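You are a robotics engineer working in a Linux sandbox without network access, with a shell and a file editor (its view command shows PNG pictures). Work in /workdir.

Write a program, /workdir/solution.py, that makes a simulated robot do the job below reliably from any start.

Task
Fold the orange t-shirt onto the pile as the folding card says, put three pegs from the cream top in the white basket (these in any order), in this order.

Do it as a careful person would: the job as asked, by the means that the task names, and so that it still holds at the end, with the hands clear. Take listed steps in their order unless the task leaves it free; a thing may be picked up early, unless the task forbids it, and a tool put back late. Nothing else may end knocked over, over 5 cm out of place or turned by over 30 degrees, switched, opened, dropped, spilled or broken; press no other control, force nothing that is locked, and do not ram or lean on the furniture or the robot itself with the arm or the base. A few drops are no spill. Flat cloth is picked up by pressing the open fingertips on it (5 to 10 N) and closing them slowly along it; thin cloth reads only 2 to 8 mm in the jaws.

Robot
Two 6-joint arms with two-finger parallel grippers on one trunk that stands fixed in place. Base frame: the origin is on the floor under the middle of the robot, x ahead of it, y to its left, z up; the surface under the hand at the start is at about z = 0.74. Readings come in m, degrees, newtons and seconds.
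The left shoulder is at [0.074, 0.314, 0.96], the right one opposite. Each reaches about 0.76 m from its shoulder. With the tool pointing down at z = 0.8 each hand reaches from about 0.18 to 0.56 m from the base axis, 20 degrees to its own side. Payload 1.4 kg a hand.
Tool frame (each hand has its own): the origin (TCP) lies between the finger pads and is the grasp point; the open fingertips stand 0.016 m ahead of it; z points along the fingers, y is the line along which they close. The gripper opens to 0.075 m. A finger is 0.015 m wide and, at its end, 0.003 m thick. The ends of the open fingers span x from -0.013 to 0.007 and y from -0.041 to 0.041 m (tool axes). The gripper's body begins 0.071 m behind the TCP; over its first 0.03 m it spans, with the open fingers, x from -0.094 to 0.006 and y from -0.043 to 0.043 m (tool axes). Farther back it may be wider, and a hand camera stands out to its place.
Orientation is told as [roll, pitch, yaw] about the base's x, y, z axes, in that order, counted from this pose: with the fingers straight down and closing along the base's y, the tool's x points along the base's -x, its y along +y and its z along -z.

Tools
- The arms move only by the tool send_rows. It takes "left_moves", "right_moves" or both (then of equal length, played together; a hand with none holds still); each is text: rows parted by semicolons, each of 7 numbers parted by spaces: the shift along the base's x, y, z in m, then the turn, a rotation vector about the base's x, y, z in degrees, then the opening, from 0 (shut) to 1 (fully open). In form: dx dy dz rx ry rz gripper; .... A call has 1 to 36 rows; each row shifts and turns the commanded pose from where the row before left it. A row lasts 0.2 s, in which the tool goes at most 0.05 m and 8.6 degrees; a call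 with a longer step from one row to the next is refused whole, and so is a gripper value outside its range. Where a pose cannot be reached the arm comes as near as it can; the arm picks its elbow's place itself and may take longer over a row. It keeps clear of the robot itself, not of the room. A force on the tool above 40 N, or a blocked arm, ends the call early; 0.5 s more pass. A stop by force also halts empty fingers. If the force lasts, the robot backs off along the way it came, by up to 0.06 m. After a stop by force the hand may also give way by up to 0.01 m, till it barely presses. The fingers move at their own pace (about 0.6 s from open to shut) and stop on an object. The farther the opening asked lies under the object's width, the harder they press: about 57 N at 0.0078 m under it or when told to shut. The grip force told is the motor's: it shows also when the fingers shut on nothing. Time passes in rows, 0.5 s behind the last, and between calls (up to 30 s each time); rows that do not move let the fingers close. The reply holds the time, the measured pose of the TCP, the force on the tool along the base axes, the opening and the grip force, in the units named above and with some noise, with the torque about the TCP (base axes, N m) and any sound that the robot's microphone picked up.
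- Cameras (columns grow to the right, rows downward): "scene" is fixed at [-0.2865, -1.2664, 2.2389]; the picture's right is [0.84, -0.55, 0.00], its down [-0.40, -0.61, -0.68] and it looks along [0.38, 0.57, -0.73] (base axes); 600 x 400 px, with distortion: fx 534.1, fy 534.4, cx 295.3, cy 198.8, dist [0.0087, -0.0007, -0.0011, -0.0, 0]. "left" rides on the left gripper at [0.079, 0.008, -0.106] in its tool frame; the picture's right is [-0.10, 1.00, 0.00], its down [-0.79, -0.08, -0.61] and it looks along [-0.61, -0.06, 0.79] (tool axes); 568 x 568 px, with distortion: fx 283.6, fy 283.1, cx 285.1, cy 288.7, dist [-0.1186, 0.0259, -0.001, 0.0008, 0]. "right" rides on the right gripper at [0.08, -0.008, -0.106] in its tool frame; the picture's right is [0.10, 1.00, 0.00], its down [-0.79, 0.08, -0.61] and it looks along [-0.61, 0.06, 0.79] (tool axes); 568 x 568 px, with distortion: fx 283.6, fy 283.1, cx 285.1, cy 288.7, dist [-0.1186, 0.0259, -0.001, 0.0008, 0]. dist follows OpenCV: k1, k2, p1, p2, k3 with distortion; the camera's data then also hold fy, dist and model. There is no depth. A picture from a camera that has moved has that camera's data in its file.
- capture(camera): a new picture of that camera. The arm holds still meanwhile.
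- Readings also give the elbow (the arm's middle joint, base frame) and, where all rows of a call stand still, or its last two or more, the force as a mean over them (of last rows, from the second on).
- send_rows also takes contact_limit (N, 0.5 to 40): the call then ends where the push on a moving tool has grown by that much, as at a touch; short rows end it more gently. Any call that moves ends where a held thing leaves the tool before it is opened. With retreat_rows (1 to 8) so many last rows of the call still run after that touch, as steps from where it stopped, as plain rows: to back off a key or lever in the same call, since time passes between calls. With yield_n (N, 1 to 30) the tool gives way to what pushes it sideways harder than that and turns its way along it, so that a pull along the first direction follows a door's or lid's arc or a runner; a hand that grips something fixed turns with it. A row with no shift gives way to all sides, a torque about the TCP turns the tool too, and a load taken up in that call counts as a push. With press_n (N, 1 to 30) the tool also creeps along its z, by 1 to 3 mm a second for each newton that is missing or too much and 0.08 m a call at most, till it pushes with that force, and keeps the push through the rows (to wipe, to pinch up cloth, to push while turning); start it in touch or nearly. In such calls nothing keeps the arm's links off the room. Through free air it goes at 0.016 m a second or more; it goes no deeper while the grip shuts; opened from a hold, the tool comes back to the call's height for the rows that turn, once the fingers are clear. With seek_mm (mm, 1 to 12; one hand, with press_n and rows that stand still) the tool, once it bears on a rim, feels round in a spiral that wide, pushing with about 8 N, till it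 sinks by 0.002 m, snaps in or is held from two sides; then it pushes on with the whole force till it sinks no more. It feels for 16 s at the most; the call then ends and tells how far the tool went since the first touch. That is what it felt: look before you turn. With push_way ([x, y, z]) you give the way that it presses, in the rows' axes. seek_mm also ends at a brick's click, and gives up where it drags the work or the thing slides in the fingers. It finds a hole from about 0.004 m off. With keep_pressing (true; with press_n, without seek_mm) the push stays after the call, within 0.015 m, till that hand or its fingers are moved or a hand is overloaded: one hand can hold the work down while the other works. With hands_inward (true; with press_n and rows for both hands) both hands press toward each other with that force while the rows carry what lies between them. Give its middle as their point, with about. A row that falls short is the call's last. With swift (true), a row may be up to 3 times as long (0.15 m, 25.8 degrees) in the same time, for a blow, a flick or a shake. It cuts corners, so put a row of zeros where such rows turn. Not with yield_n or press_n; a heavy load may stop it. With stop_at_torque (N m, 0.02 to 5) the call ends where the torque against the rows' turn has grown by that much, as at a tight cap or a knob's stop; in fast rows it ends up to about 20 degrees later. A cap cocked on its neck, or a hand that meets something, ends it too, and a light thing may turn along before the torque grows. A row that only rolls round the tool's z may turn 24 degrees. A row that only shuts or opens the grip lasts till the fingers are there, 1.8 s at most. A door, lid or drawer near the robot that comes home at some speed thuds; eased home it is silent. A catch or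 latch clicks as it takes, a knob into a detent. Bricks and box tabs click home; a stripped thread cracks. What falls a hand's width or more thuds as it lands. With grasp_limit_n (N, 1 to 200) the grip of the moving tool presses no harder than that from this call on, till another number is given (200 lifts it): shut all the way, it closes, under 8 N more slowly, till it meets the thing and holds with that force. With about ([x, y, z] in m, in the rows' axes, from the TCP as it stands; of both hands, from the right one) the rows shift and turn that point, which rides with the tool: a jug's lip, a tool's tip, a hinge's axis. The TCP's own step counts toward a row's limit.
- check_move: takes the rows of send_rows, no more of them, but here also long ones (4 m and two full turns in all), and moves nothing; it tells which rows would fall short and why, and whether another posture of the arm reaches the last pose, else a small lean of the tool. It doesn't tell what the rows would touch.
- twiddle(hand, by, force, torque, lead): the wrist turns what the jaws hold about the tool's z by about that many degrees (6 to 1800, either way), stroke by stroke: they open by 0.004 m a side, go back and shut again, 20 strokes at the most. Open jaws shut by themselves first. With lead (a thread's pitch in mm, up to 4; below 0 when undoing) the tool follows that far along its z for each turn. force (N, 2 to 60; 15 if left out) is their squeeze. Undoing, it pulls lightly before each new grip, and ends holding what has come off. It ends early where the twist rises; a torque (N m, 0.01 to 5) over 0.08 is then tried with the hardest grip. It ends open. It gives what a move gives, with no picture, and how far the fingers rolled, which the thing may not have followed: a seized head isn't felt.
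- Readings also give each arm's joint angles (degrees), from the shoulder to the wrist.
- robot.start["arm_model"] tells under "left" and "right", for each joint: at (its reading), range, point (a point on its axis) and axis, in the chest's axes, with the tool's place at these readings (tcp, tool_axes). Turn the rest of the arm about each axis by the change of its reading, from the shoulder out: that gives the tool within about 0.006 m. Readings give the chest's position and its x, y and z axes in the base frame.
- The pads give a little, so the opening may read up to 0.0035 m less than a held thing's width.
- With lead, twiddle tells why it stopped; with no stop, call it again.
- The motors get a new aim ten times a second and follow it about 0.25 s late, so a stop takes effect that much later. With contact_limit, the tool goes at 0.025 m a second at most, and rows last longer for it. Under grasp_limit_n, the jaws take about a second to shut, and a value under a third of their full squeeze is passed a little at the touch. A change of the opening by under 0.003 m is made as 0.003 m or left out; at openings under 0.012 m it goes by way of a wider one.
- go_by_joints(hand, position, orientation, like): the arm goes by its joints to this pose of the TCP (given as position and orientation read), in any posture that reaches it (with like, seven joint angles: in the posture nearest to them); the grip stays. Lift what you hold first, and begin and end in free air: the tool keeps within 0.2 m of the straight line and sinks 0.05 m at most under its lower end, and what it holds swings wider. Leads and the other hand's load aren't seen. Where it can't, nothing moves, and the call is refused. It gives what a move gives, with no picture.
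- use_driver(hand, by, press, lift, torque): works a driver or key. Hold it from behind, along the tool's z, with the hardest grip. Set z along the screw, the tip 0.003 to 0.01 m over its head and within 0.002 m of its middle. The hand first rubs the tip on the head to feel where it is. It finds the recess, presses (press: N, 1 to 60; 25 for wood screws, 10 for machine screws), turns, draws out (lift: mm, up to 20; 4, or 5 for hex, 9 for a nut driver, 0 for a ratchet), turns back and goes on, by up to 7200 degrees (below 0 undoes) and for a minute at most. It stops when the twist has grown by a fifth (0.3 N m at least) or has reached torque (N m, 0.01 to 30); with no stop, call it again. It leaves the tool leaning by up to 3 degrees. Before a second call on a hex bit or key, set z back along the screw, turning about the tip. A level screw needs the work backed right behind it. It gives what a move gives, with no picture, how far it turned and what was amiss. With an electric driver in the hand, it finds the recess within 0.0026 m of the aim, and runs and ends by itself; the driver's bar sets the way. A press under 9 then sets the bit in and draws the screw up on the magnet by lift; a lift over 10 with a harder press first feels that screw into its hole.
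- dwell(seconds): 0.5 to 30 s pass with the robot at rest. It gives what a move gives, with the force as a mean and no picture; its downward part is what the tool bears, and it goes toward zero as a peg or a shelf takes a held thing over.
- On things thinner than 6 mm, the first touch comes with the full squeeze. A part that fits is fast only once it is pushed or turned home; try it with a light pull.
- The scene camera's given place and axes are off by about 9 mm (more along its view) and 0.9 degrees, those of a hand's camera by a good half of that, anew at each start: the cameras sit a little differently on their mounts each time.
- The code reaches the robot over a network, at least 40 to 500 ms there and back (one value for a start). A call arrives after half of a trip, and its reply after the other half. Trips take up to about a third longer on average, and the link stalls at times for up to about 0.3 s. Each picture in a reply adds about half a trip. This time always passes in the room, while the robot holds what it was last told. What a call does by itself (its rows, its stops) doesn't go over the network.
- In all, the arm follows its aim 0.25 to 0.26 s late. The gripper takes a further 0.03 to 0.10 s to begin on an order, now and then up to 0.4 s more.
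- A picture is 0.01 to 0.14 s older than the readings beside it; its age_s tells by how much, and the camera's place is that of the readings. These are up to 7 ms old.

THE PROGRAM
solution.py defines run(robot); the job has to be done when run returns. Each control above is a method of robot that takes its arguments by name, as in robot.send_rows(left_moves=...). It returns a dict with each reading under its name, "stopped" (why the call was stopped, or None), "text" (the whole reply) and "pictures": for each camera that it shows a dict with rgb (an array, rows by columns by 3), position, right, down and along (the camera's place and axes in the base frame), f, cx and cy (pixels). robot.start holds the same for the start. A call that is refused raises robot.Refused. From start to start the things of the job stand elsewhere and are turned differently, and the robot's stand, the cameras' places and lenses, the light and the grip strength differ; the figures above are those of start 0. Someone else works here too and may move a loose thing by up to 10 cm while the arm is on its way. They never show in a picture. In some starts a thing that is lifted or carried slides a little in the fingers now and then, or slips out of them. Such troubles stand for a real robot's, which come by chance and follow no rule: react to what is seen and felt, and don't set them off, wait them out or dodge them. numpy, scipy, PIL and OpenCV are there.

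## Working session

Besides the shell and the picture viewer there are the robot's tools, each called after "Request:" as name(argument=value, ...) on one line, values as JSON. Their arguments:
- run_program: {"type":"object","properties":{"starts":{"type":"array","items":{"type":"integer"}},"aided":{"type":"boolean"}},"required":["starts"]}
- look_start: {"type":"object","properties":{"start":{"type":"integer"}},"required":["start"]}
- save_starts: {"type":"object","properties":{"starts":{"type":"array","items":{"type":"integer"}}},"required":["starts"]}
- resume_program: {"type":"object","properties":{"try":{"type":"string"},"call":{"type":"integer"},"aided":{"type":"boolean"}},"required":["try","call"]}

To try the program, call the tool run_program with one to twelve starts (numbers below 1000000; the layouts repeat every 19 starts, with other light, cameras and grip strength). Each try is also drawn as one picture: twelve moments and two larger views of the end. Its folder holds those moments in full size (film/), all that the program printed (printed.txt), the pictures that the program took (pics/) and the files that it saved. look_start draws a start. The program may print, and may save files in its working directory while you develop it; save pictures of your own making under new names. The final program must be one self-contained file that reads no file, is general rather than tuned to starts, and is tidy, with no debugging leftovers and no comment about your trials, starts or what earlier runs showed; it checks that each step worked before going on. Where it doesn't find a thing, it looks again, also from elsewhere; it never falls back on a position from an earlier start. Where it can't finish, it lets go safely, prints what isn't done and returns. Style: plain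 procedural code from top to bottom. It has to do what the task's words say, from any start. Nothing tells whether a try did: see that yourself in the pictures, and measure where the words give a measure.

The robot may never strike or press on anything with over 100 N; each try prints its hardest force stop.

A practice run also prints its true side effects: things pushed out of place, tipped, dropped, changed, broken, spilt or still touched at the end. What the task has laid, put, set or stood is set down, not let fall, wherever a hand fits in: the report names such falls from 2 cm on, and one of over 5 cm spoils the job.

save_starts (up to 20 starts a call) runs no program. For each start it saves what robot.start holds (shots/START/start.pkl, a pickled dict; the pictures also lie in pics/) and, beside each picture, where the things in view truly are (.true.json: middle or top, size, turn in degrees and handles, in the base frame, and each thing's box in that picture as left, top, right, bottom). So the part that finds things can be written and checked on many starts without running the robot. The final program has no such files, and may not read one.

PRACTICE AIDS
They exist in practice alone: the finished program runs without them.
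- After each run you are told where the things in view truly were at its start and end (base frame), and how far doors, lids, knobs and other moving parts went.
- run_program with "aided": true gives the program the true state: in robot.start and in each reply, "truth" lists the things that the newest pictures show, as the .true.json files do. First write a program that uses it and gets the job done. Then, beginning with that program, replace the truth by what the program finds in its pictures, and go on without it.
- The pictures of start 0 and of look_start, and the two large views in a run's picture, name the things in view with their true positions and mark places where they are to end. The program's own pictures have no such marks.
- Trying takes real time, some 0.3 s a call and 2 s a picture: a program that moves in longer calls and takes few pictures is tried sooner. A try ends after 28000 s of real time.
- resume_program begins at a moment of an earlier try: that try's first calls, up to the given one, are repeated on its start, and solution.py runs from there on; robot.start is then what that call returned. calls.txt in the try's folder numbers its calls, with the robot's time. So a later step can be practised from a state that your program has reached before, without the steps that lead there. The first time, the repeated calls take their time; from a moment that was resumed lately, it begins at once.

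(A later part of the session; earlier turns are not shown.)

View /workdir/v/a.png

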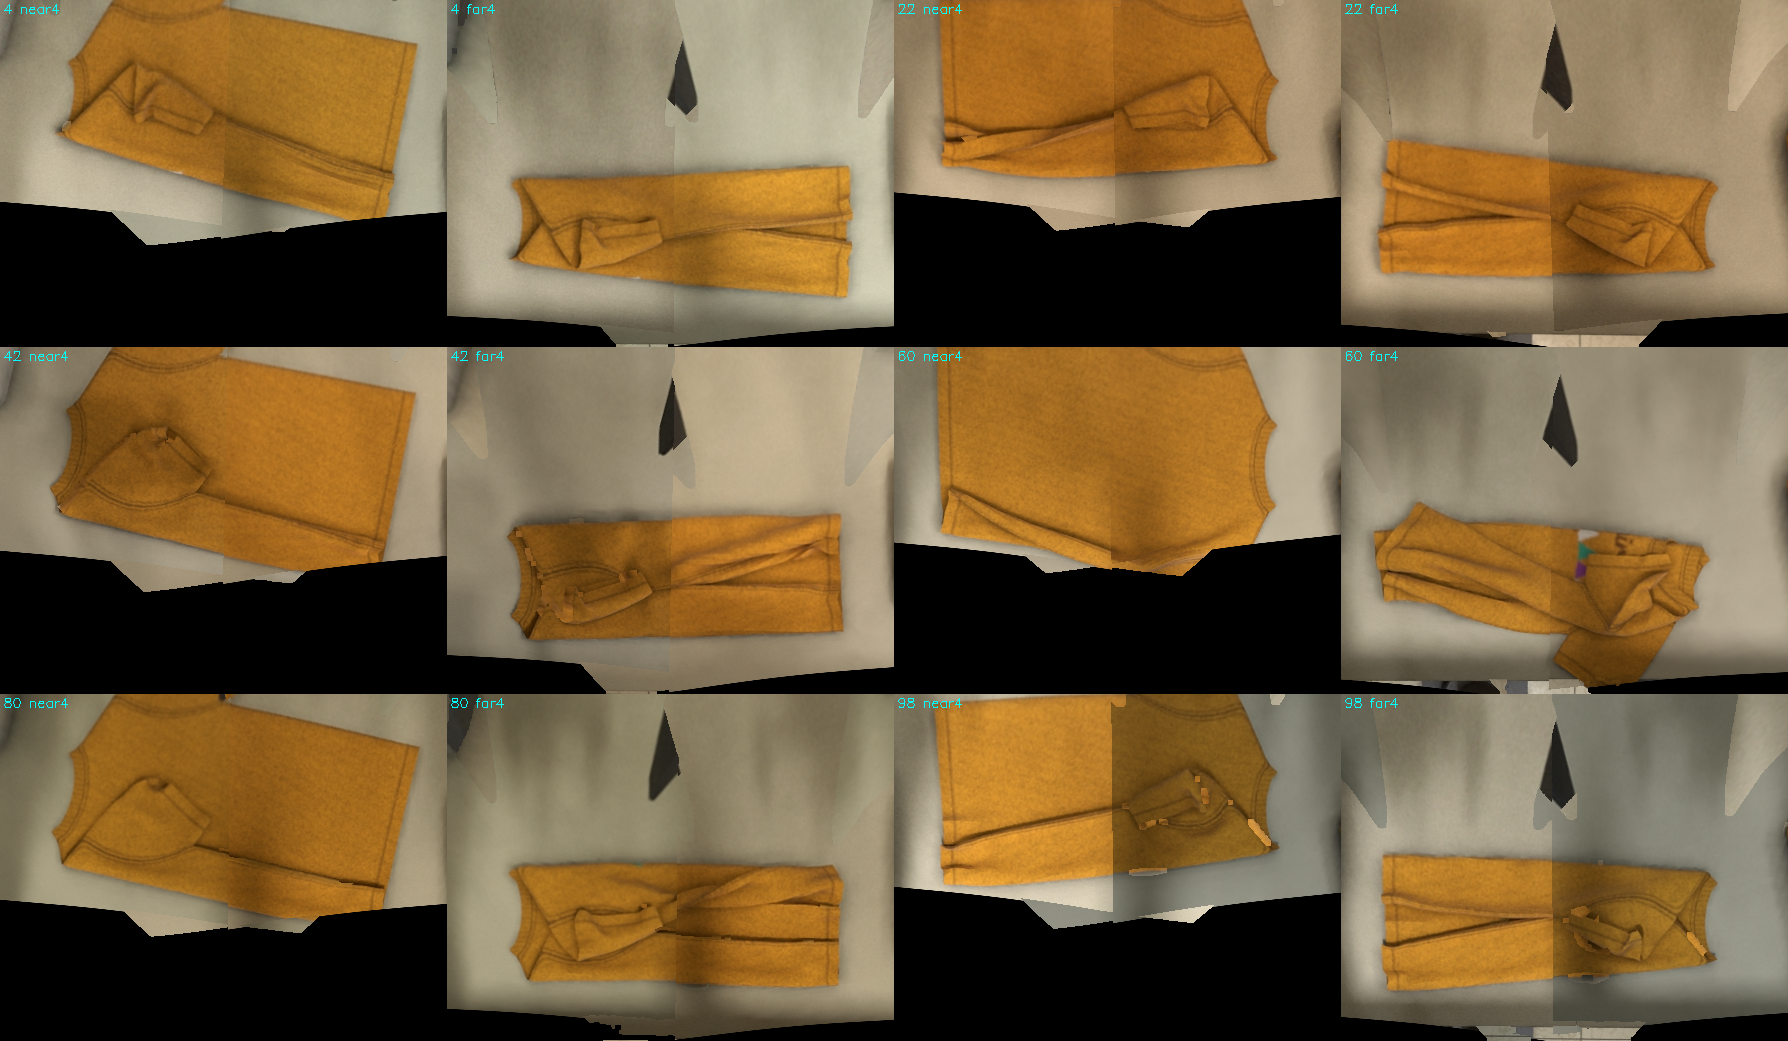

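```bash
cd /workdir && for s in 4 22 42 60 80 98; do echo == $s; grep -E "approached" runs/009_start$s/say.txt | sed -E 's/send_rows.*stop=None//; s/F\[[^]]*\] w[0-9.]+ [0-9.]+//g; s/out of reach, approached as far as the arm can//' | cut -c1-260; done; sed -n 8,16p runs/009_start60/say.txt | cut -c1-200;  NC=6 python3 sheet.py v/a.png 0.66 near0,near2,near3 runs/009_start{42,80}
```

```text
== 4
  #52  | l [0.3038, 0.1182, 0.8056]  | r [0.3864, -0.1998, 0.7778]  left hand : row 14 (row 14: the arm would meet the robot's body; short by 0.007 m and 0.0 degrees)
  #55  | l [0.3054, 0.1156, 0.8058]  | r [0.3668, -0.2023, 0.7698]  left hand : row 4 (row 4: the arm would meet the robot's body; short by 0.011 m and 0.0 degrees)
== 22
  #18  | l [0.3144, 0.2268, 0.7552]  | r [0.2348, -0.0942, 0.7597]  right hand : row 3 (row 3: the arm would meet the robot's body; short by 0.005 m and 0.0 degrees)
  #19  | l [0.3146, 0.227, 0.7555]  | r [0.2347, -0.0943, 0.7595]  right hand : row 1 (row 1: the arm would meet the robot's body; short by 0.011 m and 0.0 degrees)
  #20  | l [0.3146, 0.227, 0.7557]  | r [0.2348, -0.0944, 0.7594]  right hand : row 1 (row 1: the arm would meet the robot's body; short by 0.011 m and 0.0 degrees)
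  #21  | l [0.3145, 0.2268, 0.7556]  | r [0.2348, -0.0944, 0.7593]  right hand : row 1 (row 1: the arm would meet the robot's body; short by 0.011 m and 0.0 degrees)
  #52  | l [0.3936, 0.2322, 0.7597]  | r [0.2991, -0.0927, 0.8061]  right hand : row 15 (row 15: the arm would meet the robot's body; short by 0.01 m and 1.0 degrees)
  #55  | l [0.3938, 0.232, 0.7579]  | r [0.2965, -0.0919, 0.8049]  right hand : row 4 (row 4: the arm would meet the robot's body; short by 0.011 m and 0.0 degrees)
== 42
  #40  | l [0.2743, 0.1275, 0.7603]  | r [0.2838, -0.1376, 0.7616]  left hand : row 5 (row 5: the arm would meet the robot's body; short by 0.004 m and 0.0 degrees) right hand out of reach, approached as far as the arm can: row 5 (row 5: the arm would meet the
  #54  | l [0.2932, 0.1328, 0.8036]  | r [0.3861, -0.1949, 0.7653]  left hand : row 14 (row 14: the arm would meet the robot's body; short by 0.015 m and 1.0 degrees)
== 60
  #17  | l [0.3123, 0.2249, 0.7801]  | r [0.2303, -0.0978, 0.8094]  right hand : row 19 (row 19: the arm would meet the robot's body; short by 0.016 m and 0.0 degrees)
  #18  | l [0.3119, 0.2247, 0.775]  | r [0.2304, -0.0977, 0.8069]  right hand : row 1 (row 1: the arm would meet the robot's body; short by 0.003 m and 0.0 degrees)
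  #39  | l [0.3221, 0.1949, 0.7605]  | r [0.2643, -0.0971, 0.7583]  right hand : row 5 (row 5: the arm would meet the robot's body; short by 0.007 m and 0.0 degrees)
  #53  | l [0.3686, 0.2349, 0.7606]  | r [0.2696, -0.0877, 0.8074]  right hand : row 15 (row 15: the arm would meet the robot's body; short by 0.011 m and 1.0 degrees)
== 80
  #38  | l [0.2652, 0.1276, 0.7601]  | r [0.2713, -0.1432, 0.7618]  left hand : row 5 (row 5: the arm would meet the robot's body; short by 0.012 m and 1.0 degrees) right hand out of reach, approached as far as the arm can: row 5 (row 5: the arm would meet the
  #53  | l [0.3065, 0.1214, 0.7911]  | r [0.3892, -0.1963, 0.7607]  left hand : row 13 (row 13: the arm would meet the robot's body; short by 0.014 m and 1.0 degrees)
  #56  | l [0.3062, 0.123, 0.7912]  | r [0.3827, -0.1964, 0.76]  left hand : row 4 (row 4: the arm would meet the robot's body; short by 0.01 m and 0.0 degrees)
== 98
  #19  | l [0.3128, 0.2259, 0.7553]  | r [0.2274, -0.0999, 0.7592]  right hand : row 3 (row 3: the arm would meet the robot's body; short by 0.005 m and 0.0 degrees)
  #20  | l [0.3131, 0.2264, 0.7554]  | r [0.2274, -0.0999, 0.7591]  right hand : row 1 (row 1: the arm would meet the robot's body; short by 0.011 m and 0.0 degrees)
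  #21  | l [0.313, 0.2261, 0.7555]  | r [0.2274, -0.1, 0.7591]  right hand : row 1 (row 1: the arm would meet the robot's body; short by 0.01 m and 0.0 degrees)
  #22  | l [0.3129, 0.2261, 0.7555]  | r [0.2274, -0.1, 0.759]  right hand : row 1 (row 1: the arm would meet the robot's body; short by 0.009 m and 0.0 degrees)
  #17 send_rows [] t=17.2 wall=36 stop=None | l [0.3123, 0.2249, 0.7801] F[0.4, 0.1, 1.9] w0.035 0.1 | r [0.2303, -0.0978, 0.8094] F[0.3, 0.6, 1.8] w0.035 0.0 right hand out of reach, approached as fa
above l [0. 0. 0.] rot [0. 0. 0.] r [0. 0. 0.] rot [0. 0. 0.]
  #18 send_rows [] t=18.0 wall=37 stop=None | l [0.3119, 0.2247, 0.775] F[0.5, -0.2, 2.0] w0.035 0.1 | r [0.2304, -0.0977, 0.8069] F[-0.1, -0.2, 1.2] w0.035 0.1 right hand out of reach, approached as 
bear {'left': 7.0, 'right': 7.8}
  #19 send_rows [] t=18.8 wall=39 stop=None | l [0.3112, 0.2249, 0.7647] F[0.2, 0.3, 1.7] w0.035 0.2 | r [0.2296, -0.0991, 0.7934] F[-0.1, -0.1, 1.5] w0.035 0.0
bear {'left': 7.3, 'right': 7.5}
  #20 send_rows [] t=19.6 wall=43 stop=None | l [0.3133, 0.2246, 0.7561] F[-0.8, -0.6, 8.0] w0.035 0.0 | r [0.2301, -0.1, 0.7801] F[0.3, -0.1, 1.5] w0.035 0.1
bear {'left': 1.0, 'right': 7.5}
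  #21 send_rows [] t=20.3 wall=49 stop=None | l [0.3133, 0.2246, 0.756] F[-0.8, 0.3, 8.5] w0.035 0.0 | r [0.23, -0.0986, 0.7694] F[-0.8, 0.6, 2.1] w0.035 0.0
```

View /workdir/v/a.png

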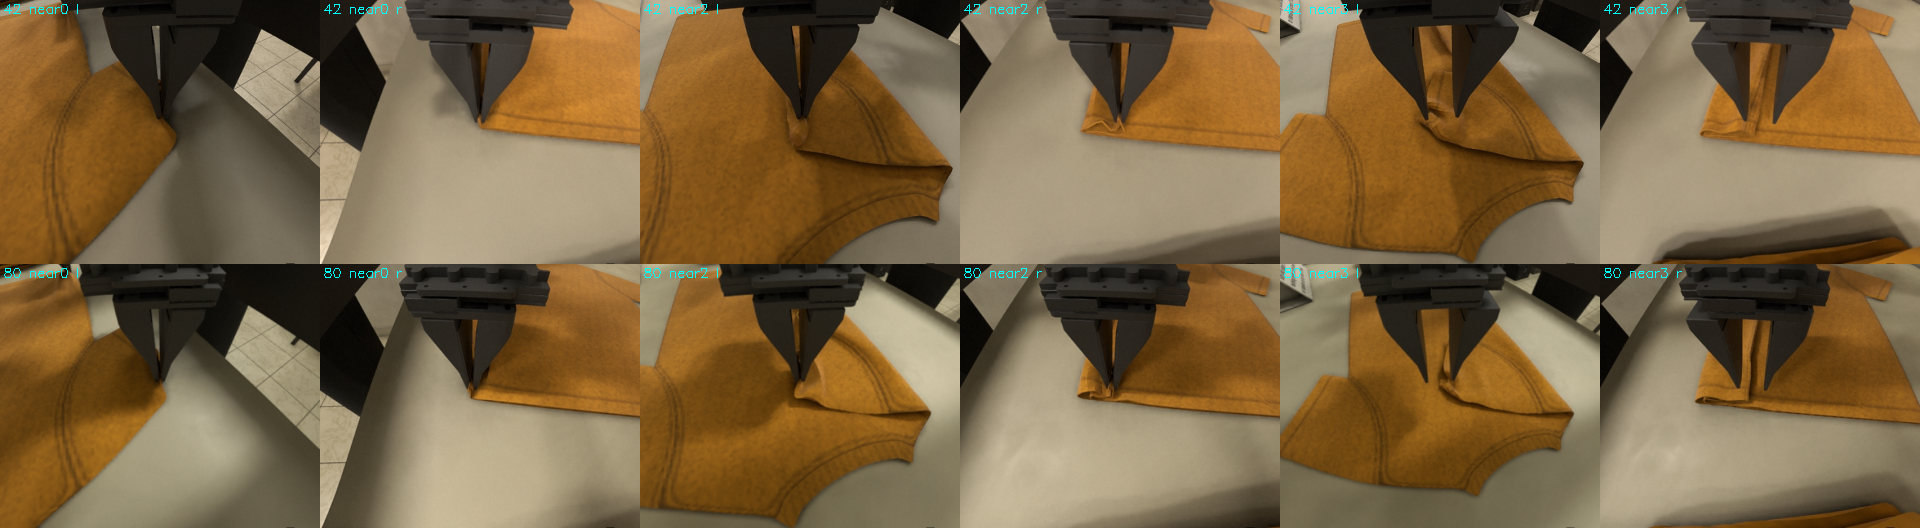

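```bash
cd /workdir && wc -l *.py && cat core.py
```

```text
   160 cloth.py
   458 core.py
    15 crop.py
    58 dev.py
    17 e1.py
    18 e2.py
    11 e3.py
    41 e4.py
    41 e5.py
   116 e6.py
   108 e7.py
    53 fit1.py
    35 fit2.py
    17 fit3.py
    33 fit4.py
    52 fit5.py
    32 kin.py
    35 lay.py
    50 lib0.py
    32 meas.py
    49 mock.py
    13 mont.py
    28 sheet.py
   784 solution.py
    22 stiff.py
    28 t1.py
    10 t2.py
    15 t3.py
    16 top.py
    56 viz.py
  2403 total
import cv2
import numpy as np
from scipy.spatial.transform import Rotation

HANDS = ("left", "right")
SIDE = {"left": 1.0, "right": -1.0}
TABLE = 0.74
CLOTH = TABLE + 0.002
TIP = 0.016
FULL_OPEN = 0.075
DOWN = np.diag([-1.0, 1.0, -1.0])
UP = np.array([0.0, 0.0, 1.0])
JOINTS = [0, 1, 3, 4, 5, 6]
WRIST_SAG = 0.021
SQUARE_ARM = np.radians([0, 0, 90, 90, 90, 0])

# Half the outline of the flat t-shirt: u from the hem to the collar, v from its middle line.
HALF_OUTLINE = np.array([[0.0, 0.1665], [0.261, 0.1651], [0.2446, 0.2013], [0.3407, 0.2561], [0.3974, 0.1521],
                         [0.4312, 0.066], [0.4423, 0.0527], [0.4308, 0.032], [0.4266, 0.0]])
OUTLINE = np.vstack([HALF_OUTLINE, (HALF_OUTLINE * [1, -1])[-2::-1]])


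class Trouble(Exception):
    """A step could not be done."""


# ---------------------------------------------------------------- geometry

def turn(vector):
    return cv2.Rodrigues(np.asarray(vector, float))[0]


def turn_vector(matrix):
    return Rotation.from_matrix(matrix).as_rotvec()


def unit(vector):
    return np.asarray(vector, float) / max(np.linalg.norm(vector), 1e-9)


def heading(angle):
    return np.array([np.cos(angle), np.sin(angle)])


def bearing(vector):
    return np.arctan2(vector[1], vector[0])


def wrap(angle, period=2 * np.pi):
    return (angle + period / 2) % period - period / 2


def at(xy, z):
    return np.array([xy[0], xy[1], z])


def to_world(frame, points):
    """frame is (x, y, angle) on the table."""
    c, s = heading(frame[2])
    return np.asarray(points, float) @ np.array([[c, s], [-s, c]]) + frame[:2]


def to_frame(frame, points):
    c, s = heading(frame[2])
    return (np.asarray(points, float)[..., :2] - frame[:2]) @ np.array([[c, -s], [s, c]])


def tool_axes(yaw, lean=0.0, roll=0.0):
    """Fingers down, turned by yaw, their tips swung ahead by lean and to the left by roll."""
    return turn([0, 0, yaw]) @ turn([roll, 0, 0]) @ turn([0, -lean, 0]) @ DOWN


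# ---------------------------------------------------------------- the arms

def forward(arm, q):
    """TCP, tool axes, and the joints' points and axes at the joint angles q."""
    axes, shift, points, directions = np.eye(3), np.zeros(3), [], []
    for point, axis, angle in zip(arm["points"], arm["axes"], q - arm["at"]):
        points.append(axes @ point + shift)
        directions.append(axes @ axis)
        axes = axes @ turn(axis * angle)
        shift = points[-1] - axes @ point
    return axes @ arm["tcp"] + shift, axes @ arm["tool"], np.array(points), np.array(directions)


def true_forward(arm, q):
    """As forward, from the joints' readings, with the calibrated offsets, the wrist's sag and the arm's true stand."""
    q = q + arm["offsets"]
    q[3] -= WRIST_SAG * np.sin(np.sum((q - SQUARE_ARM)[1:4]))
    tcp, tool, points, directions = forward(arm, q)
    tilt, foot = turn(arm["stand"][:3]), arm["points"][0]
    shift = foot - tilt @ foot + arm["stand"][3:]
    return tilt @ tcp + shift, tilt @ tool, points @ tilt.T + shift, directions @ tilt.T


def inverse(arm, tip, axes):
    """Joint readings that truly put the fingertips there, and how much room they leave (below 0: out of reach)."""
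    tcp, tool, points, directions = arm["square"]
    untilt = turn(-arm["stand"][:3])
    tip, axes = points[0] + untilt @ (tip - arm["stand"][3:] - points[0]), untilt @ axes
    wrist0 = at(points[5], points[4][2])
    wrist = tip - TIP * axes[:, 2] - axes @ tool.T @ (tcp - wrist0)
    swing = bearing(wrist - points[0])
    m = turn([0, 0, -swing]) @ axes @ tool.T
    pitch, side, roll = np.arctan2(m[0, 2], m[2, 2]), -np.arcsin(np.clip(m[1, 2], -1, 1)), np.arctan2(m[1, 0], m[1, 1])
    link = points[3][2] - wrist0[2]
    out = np.linalg.norm((wrist - points[0])[:2]) + link * np.sin(pitch) - (points[1][0] - points[0][0])
    rise = wrist[2] + link * np.cos(pitch) - points[1][2]
    upper, fore = points[2] - points[1], points[3] - points[2]
    a, b, span = np.linalg.norm(upper), np.linalg.norm(fore), np.hypot(out, rise)
    bend = np.arccos(np.clip((span ** 2 - a * a - b * b) / (2 * a * b), -1, 1))
    shoulder = np.arctan2(out, rise) - np.arctan2(b * np.sin(bend), a + b * np.cos(bend))
    elbow = bend - np.arctan2(fore[0], fore[2])
    change = np.array([swing * directions[0][2], shoulder, elbow, pitch + WRIST_SAG * np.sin(pitch) - shoulder - elbow,
                       side * directions[4][0], roll * directions[5][2]])
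    q = SQUARE_ARM + change - arm["offsets"]
    room = min(np.min(q - arm["range"][:, 0]), np.min(arm["range"][:, 1] - q), 5 * (a + b - span))
    return q, room


def make_arm(start, hand):
    model, chest = start["arm_model"][hand], np.array(start["chest position"])
    arm = {"at": np.radians(model["at"])[JOINTS], "range": np.radians(model["range"])[JOINTS],
           "points": np.array(model["point"])[JOINTS] + chest,
           "axes": np.array([unit(model["axis"][j]) for j in JOINTS]), "tcp": np.array(model["tcp"]) + chest,
           "tool": Rotation.from_matrix(np.array(model["tool_axes"]).T).as_matrix(),
           "offsets": np.zeros(6), "mount": np.zeros(6), "stand": np.zeros(6),
           "grip": min(1.0, start[hand + "_width"] / FULL_OPEN)}
    arm["square"] = forward(arm, SQUARE_ARM)
    arm["base"] = arm["points"][0][:2]
    arm["command"] = read_pose(start, hand)
    return arm


def read_pose(reply, hand):
    axes = Rotation.from_euler("xyz", reply[hand + "_orientation"], degrees=True).as_matrix() @ DOWN
    return np.array(reply[hand + "_position"]), axes


def read_joints(reply, hand):
    return np.radians(reply[hand + "_joint angles"])[JOINTS]


def true_pose(job, hand):
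    """Where the fingertips and the tool's axes truly are."""
    tcp, axes = true_forward(job[hand], read_joints(job["reply"], hand))[:2]
    return tcp + TIP * axes[:, 2], axes


def reaches(job, hand, tip, axes, margin=0.04):
    return inverse(job[hand], tip, axes)[1] > margin


def command_for(arm, tip, axes):
    return forward(arm, inverse(arm, tip, axes)[0])[:2]


def row_text(rows):
    return "; ".join(" ".join(f"{value:.5f}" for value in row) for row in rows)


def play(job, paths, **options):
    """Sends, for each hand, one row for each (fingertips, axes, opening) of its path; long steps are split."""
    commands = {hand: [job[hand]["command"] + (job[hand]["grip"],)]
                + [command_for(job[hand], tip, axes) + (grip,) for tip, axes, grip in path]
                for hand, path in paths.items()}
    rows = {hand: [] for hand in paths}
    for i in range(len(next(iter(paths.values())))):
        steps = {hand: np.r_[c[i + 1][0] - c[i][0], np.degrees(turn_vector(c[i + 1][1] @ c[i][1].T))]
                 for hand, c in commands.items()}
        parts = int(max(max(np.linalg.norm(s[:3]) / 0.049, np.linalg.norm(s[3:]) / 8.5) for s in steps.values())) + 1
        for hand, step in steps.items():
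            grips = np.linspace(commands[hand][i][2], commands[hand][i + 1][2], parts + 1)[1:]
            rows[hand] += [np.r_[step / parts, np.clip(grip, 0, 1)] for grip in grips]
    whole = True
    for first in range(0, len(next(iter(rows.values()))), 36):
        reply = job["robot"].send_rows(**{hand + "_moves": row_text(rows[hand][first:first + 36]) for hand in rows},
                                       **options)
        job["reply"] = reply
        whole = not reply["stopped"] and "approached as far" not in reply["text"]
        if not whole:
            break
    for hand, path in paths.items():
        arm = job[hand]
        arm["command"], arm["grip"], arm["goal"] = commands[hand][-1][:2], path[-1][2], path[-1][:2]
        if not whole:
            arm["command"], arm["goal"] = read_pose(reply, hand), true_pose(job, hand)
    return whole


def between(first, second, share):
    return (first[0] + share * (second[0] - first[0]),
            turn(share * turn_vector(second[1] @ first[1].T)) @ first[1], first[2] + share * (second[2] - first[2]))


def lay_out(job, legs):
    """legs is a list of (speed in m a row, {hand: (fingertips, axes, opening)}); None keeps what was before."""
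    hands = [hand for hand in HANDS if any(hand in goals for _, goals in legs)]
    now = {hand: job[hand]["goal"] + (job[hand]["grip"],) for hand in hands}
    paths = {hand: [] for hand in hands}
    for speed, goals in legs:
        then = {hand: tuple(old if new is None else new for old, new in zip(now[hand], goals.get(hand, now[hand])))
                for hand in hands}
        count = 1 + int(max(max(np.linalg.norm(then[hand][0] - now[hand][0]) / speed,
                                np.linalg.norm(turn_vector(then[hand][1] @ now[hand][1].T)) / 0.14) for hand in hands))
        for hand in hands:
            paths[hand] += [between(now[hand], then[hand], (i + 1) / count) for i in range(count)]
        now = then
    return paths


def move(job, *legs, **options):
    return play(job, lay_out(job, legs), **options)


# ---------------------------------------------------------------- the cameras

def as_view(job, name, picture):
    view = dict(picture, name=name)
    view["given"] = (np.array(picture["position"], float),
                     Rotation.from_matrix(np.array([picture["right"], picture["down"], picture["along"]]).T).as_matrix())
    if name in HANDS:
        tcp, axes = read_pose(job["reply"], name)
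        view["q"] = read_joints(job["reply"], name)
        view["on_tool"] = (axes.T @ (view["given"][0] - tcp), axes.T @ view["given"][1])
    view["wobble"] = np.zeros(3)
    place_camera(job, view)
    return view


def place_camera(job, view):
    """Sets the view's true place and axes from the calibration."""
    if view["name"] in HANDS:
        arm = job[view["name"]]
        tcp, tool, points, directions = true_forward(arm, view["q"])
        view["place"] = tcp + tool @ (view["on_tool"][0] + arm["mount"][3:])
        view["axes"] = turn(view["wobble"]) @ tool @ turn(arm["mount"][:3]) @ view["on_tool"][1]
        view["chain"] = (tool, points, directions)
    else:
        view["place"] = view["given"][0] + job["scene_mount"][3:]
        view["axes"] = turn(job["scene_mount"][:3]) @ view["given"][1]


def look(job, name):
    return as_view(job, name, job["robot"].capture(camera=name)["pictures"][name])


def project(view, points):
    local = (np.asarray(points, float) - view["place"]) @ view["axes"]
    depth = np.maximum(local[..., 2], 1e-3)
    x, y = local[..., 0] / depth, local[..., 1] / depth
    k1, k2, p1, p2, k3 = view.get("dist", np.zeros(5))
    r2 = np.minimum(x * x + y * y, 4.0)
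    radial = 1 + r2 * (k1 + r2 * (k2 + r2 * k3))
    pixels = np.stack([view["f"] * (x * radial + 2 * p1 * x * y + p2 * (r2 + 2 * x * x)) + view["cx"],
                       view.get("fy", view["f"]) * (y * radial + p1 * (r2 + 2 * y * y) + 2 * p2 * x * y) + view["cy"]], -1)
    pixels[(local[..., 2] < 0.01) | (r2 >= 4.0)] = -1000
    return pixels


def sight_lines(view, pixels):
    """Directions of these pixels in the camera's own axes."""
    matrix = np.array([[view["f"], 0, view["cx"]], [0, view.get("fy", view["f"]), view["cy"]], [0, 0, 1]])
    flat = cv2.undistortPointsIter(np.asarray(pixels, float).reshape(-1, 1, 2), matrix,
                                   np.array(view.get("dist", np.zeros(5)), float), None, None, (3, 20, 1e-6))[:, 0]
    return np.c_[flat, np.ones(len(flat))]


def on_level(view, lines, z):
    rays = lines @ view["axes"].T
    return view["place"] + rays * ((z - view["place"][2]) / np.minimum(rays[:, 2], -0.02))[:, None]


def grid(frame, u_range, v_range, cell):
    u, v = np.meshgrid(np.arange(*u_range, cell), np.arange(*v_range, cell), indexing="ij")
    return to_world(frame, np.stack([u, v], -1))


def sample(view, image, points, z):
    """What the image shows at these table points, taken to lie at the height z; 0 outside the picture."""
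    pixels = project(view, np.dstack([points, np.full(points.shape[:2], z)])).astype(np.float32)
    return cv2.remap(image, pixels[..., 0], pixels[..., 1], cv2.INTER_LINEAR)


def smooth(view):
    if "smooth" not in view:
        view["smooth"] = cv2.GaussianBlur(view["rgb"].astype(np.float32), (0, 0), 0.7)
    return view["smooth"]


def orange_mask(view):
    r, g, b = np.moveaxis(smooth(view), -1, 0)
    mask = (r - b > 0.40 * (r + b + 12)) & (g > 0.45 * r) & (g < 0.95 * r) & (r > 45)
    return cv2.morphologyEx(mask.astype(np.uint8), cv2.MORPH_OPEN, np.ones((3, 3), np.uint8))


def bare_mask(view):
    """Light, nearly grey pixels: the table top and the like, but not the robot's dark parts."""
    r, g, b = np.moveaxis(smooth(view), -1, 0)
    return ((np.abs(r - b) < 0.3 * (r + b)) & (g > 0.55 * np.percentile(g[::4, ::4], 85))).astype(np.uint8)


def orange_edges(view, step=3):
    """Sight lines to the places where orange cloth borders on the light table, and to points just outside them."""
    mask, image = orange_mask(view), smooth(view)
    contours = [c[::step, 0] for c in cv2.findContours(mask, cv2.RETR_LIST, cv2.CHAIN_APPROX_NONE)[0] if len(c) > 40]
    pixels = np.vstack(contours + [np.zeros((0, 2), int)])
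    pixels = pixels[np.all((pixels > 6) & (pixels < np.array(mask.shape[::-1]) - 7), axis=1)]
    if len(pixels) == 0:
        return np.zeros((0, 3)), np.zeros((0, 3))
    soft = cv2.GaussianBlur(mask.astype(np.float32), (0, 0), 1.5)
    outward = -np.stack([cv2.Sobel(soft, cv2.CV_32F, *d)[pixels[:, 1], pixels[:, 0]] for d in ((1, 0), (0, 1))], 1)
    outward /= np.linalg.norm(outward, axis=1)[:, None] + 1e-9
    across = (pixels[:, None] + outward[:, None] * np.arange(-4, 5.1, 0.5)[None, :, None]).astype(np.float32)
    profile = cv2.remap(image, across[..., 0], across[..., 1], cv2.INTER_LINEAR)
    inside, outside = profile[:, :2].mean(1), profile[:, -2:].mean(1)
    clear = (outside[:, 1] > 0.75 * inside[:, 1]) & (outside[:, 2] > inside[:, 2] + 25)
    blue = (profile[..., 2] - inside[:, 2:]) / np.maximum(outside[:, 2:] - inside[:, 2:], 1)
    edge = pixels + outward * (0.5 * np.clip(1 - blue, 0, 1).sum(1) - 4.25)[:, None]
    along = outward[:, ::-1] * [1, -1]
    return sight_lines(view, edge)[clear], sight_lines(view, edge + along)[clear]


def edges_on_table(view, z=CLOTH):
    """The cloth's edge as points at the height z, with their outward normals."""
    if "edges" not in view:
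        view["edges"] = orange_edges(view)
    points, beside = (on_level(view, lines, z) for lines in view["edges"])
    along = (beside - points)[:, :2]
    return points, along[:, ::-1] * [1, -1] / (np.linalg.norm(along, axis=1)[:, None] + 1e-9)


def match_outline(frame, outline, points, normals, used=None):
    """For each edge point: its distance outside the nearest side that faces its way, that side's normal, and the gap."""
    corners = to_world(frame, outline)
    sides = np.roll(corners, -1, 0) - corners
    lengths = np.linalg.norm(sides, axis=1)
    facing = sides[:, ::-1] * [-1, 1] / lengths[:, None]
    offset = points[:, None, :2] - corners
    share = np.clip((offset * sides).sum(-1) / lengths ** 2, 0, 1)
    gap = np.linalg.norm(offset - share[..., None] * sides, axis=-1) + (normals @ facing.T < 0.75)
    if used is not None:
        gap[:, ~used] += 1
    side, each = gap.argmin(1), np.arange(len(points))
    return (offset[each, side] * facing[side]).sum(1), facing[side], gap[each, side]


def find_shirt(views):
    """The flat shirt's frame, roughly, and the share of it that was seen."""
    cell, origin = 0.008, np.array([-0.1, -1.1, 0.0])
    points = grid(origin, (0, 1.3), (0, 2.1), cell)
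    votes = sum(sample(view, orange_mask(view).astype(np.float32) - bare_mask(view), points, CLOTH) for view in views)
    votes = np.clip(votes, -1, 1)
    middle, best = np.array([0.23, 0.0]), (-np.inf, None)
    for angle in np.radians(np.arange(0, 360, 5)):
        shape = np.zeros((85, 85), np.float32)
        corners = to_world(np.array([0, 0, angle]), OUTLINE - middle) / cell + 42
        cv2.fillPoly(shape, [np.round(corners[:, ::-1]).astype(np.int32)], 1.0)
        rim = cv2.dilate(shape, np.ones((7, 7), np.uint8)) - shape
        score = cv2.matchTemplate(votes, shape - rim, cv2.TM_CCORR) / (shape.sum() + rim.sum())
        i, j = np.unravel_index(score.argmax(), score.shape)
        if score[i, j] > best[0]:
            centre = origin[:2] + (np.array([i, j]) + 42) * cell
            best = (score[i, j], np.r_[centre - middle[0] * heading(angle), angle])
    return best[1], best[0]


def calibrate(job, views, shirt):
    """Fits the shirt's frame, the joints' offsets and the cameras' mounts so that all views show the shirt's outline.

    Returns the frame and, for each view, how many edge points agree with it.
    """
    arm_spread = np.r_[np.radians([0.8, 1.2, 1.6, 2.8, 2.3, 1.8]), [0.006] * 3, [0.003] * 3,
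                       0.009, 0.007, 0.0001, 0.006, 0.005, 0.004]
    spread = np.r_[0.05, 0.05, 0.1, [0.016] * 3, [0.012] * 3, arm_spread, arm_spread, [0.003] * 3 * len(views)]
    first = {"left": 9, "right": 27}
    x = np.concatenate([np.zeros(3), job["scene_mount"]] + [job[hand][key] for hand in HANDS for key in ("offsets", "mount", "stand")]
                       + [view["wobble"] for view in views])
    for scale in (40, 40, 30, 30, 20, 20, 14, 10, 7, 5, 3.5, 2.5, 2, 1.5, 1.5):
        normal, pull, agreeing = np.diag(spread ** -2.0), -x / spread ** 2, []
        frame = shirt + x[:3]
        for k, view in enumerate(views):
            place_camera(job, view)
            points, normals = edges_on_table(view)
            error, facing, gap = match_outline(frame, OUTLINE, points, normals)
            rays = points - view["place"]
            distance = np.linalg.norm(rays, axis=1)
            pixel = distance ** 2 / -rays[:, 2] / view["f"]
            push = np.c_[facing, -(facing * rays[:, :2]).sum(1) / rays[:, 2]]
            slope = np.zeros((len(points), len(x)))
            lever = points[:, :2] - frame[:2]
            slope[:, :3] = -np.c_[facing, lever[:, 0] * facing[:, 1] - lever[:, 1] * facing[:, 0]]
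            swing = np.cross(rays, push)
            if view["name"] in HANDS:
                tool, pivots, directions = view["chain"]
                by_joint = (np.cross(points[:, None] - pivots, push[:, None]) * directions).sum(-1)
                i = first[view["name"]]
                slope[:, i:i + 18] = np.c_[by_joint, swing @ tool, push @ tool, np.cross(points - pivots[0], push), push]
                slope[:, 45 + 3 * k:48 + 3 * k] = swing
            else:
                slope[:, 3:9] = np.c_[swing, push]
            near = pixel * (scale if view["name"] in HANDS else max(0.3 * scale, 1.0))
            weight = (distance < 2.5) / (1 + (gap / near) ** 2) ** 2 / (2 * pixel + 1.5 * near) ** 2
            normal += slope.T @ (slope * weight[:, None])
            pull -= slope.T @ (error * weight)
            agreeing.append(int((gap < near).sum()))
        x += np.linalg.solve(normal, pull)
        job["scene_mount"] = x[3:9].copy()
        for hand, i in first.items():
            job[hand]["offsets"], job[hand]["mount"], job[hand]["stand"] = x[i:i + 18].reshape(3, 6).copy()
        for k, view in enumerate(views):
            view["wobble"] = x[45 + 3 * k:48 + 3 * k].copy()
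    for view in views:
        place_camera(job, view)
    for hand in HANDS:
        job[hand]["goal"] = true_pose(job, hand)
    return shirt + x[:3], agreeing


def within_reach(job, hand, tip, axes, most_lean=0.6):
    """The pose leaned away from the arm's base as far as needed, and then drawn in if that is not enough."""
    outward = at(unit(tip[:2] - job[hand]["base"]), 0)
    for back in np.arange(0, 0.3, 0.02):
        for lean in np.arange(0, most_lean + 1e-6, 0.02):
            pose = tip - back * outward, turn(lean * np.cross(outward, UP)) @ axes
            if reaches(job, hand, *pose, margin=0.07):
                return pose
    raise Trouble("a place is out of the arm's reach")


def visit(job, poses, grip=1.0):
    """Takes the hands to (fingertips, yaw, lean) and returns their pictures."""
    move(job, (0.045, {hand: within_reach(job, hand, np.array(tip), tool_axes(yaw, lean)) + (grip,)
                       for hand, (tip, yaw, lean) in poses.items()}), (0.045, {}))
    return [look(job, hand) for hand in poses]


def survey(job):
    """Finds the flat shirt and calibrates arms and cameras on it."""
    views = visit(job, {"left": ([0.30, 0.12, 1.02], -0.4, 0.25), "right": ([0.30, -0.27, 1.02], 0.3, 0.25)})
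    shirt, seen = find_shirt(views)
    shirt, agreeing = calibrate(job, views, shirt)
    x, y = to_world(shirt, [0.23, 0.0])
    for dx, dy, z, yaw, lean in ((-0.10, 0.36, 0.98, 1.2, 0.2), (0.0, 0.2, 0.87, 1.0, 0.2), (-0.13, 0.15, 0.86, 0.0, 0.0),
                                 (-0.12, 0.16, 0.93, -0.5, 0.0)):
        views += visit(job, {hand: ([x + dx, y + SIDE[hand] * dy, z], -SIDE[hand] * yaw, lean) for hand in HANDS})
        if len(views) == 4:
            views.append(look(job, "scene"))
    shirt, agreeing = calibrate(job, views, shirt)
    return shirt, agreeing, views


def begin(robot):
    job = {"robot": robot, "reply": robot.start, "scene_mount": np.zeros(6)}
    for hand in HANDS:
        job[hand] = make_arm(robot.start, hand)
        job[hand]["goal"] = true_pose(job, hand)
    return job
```

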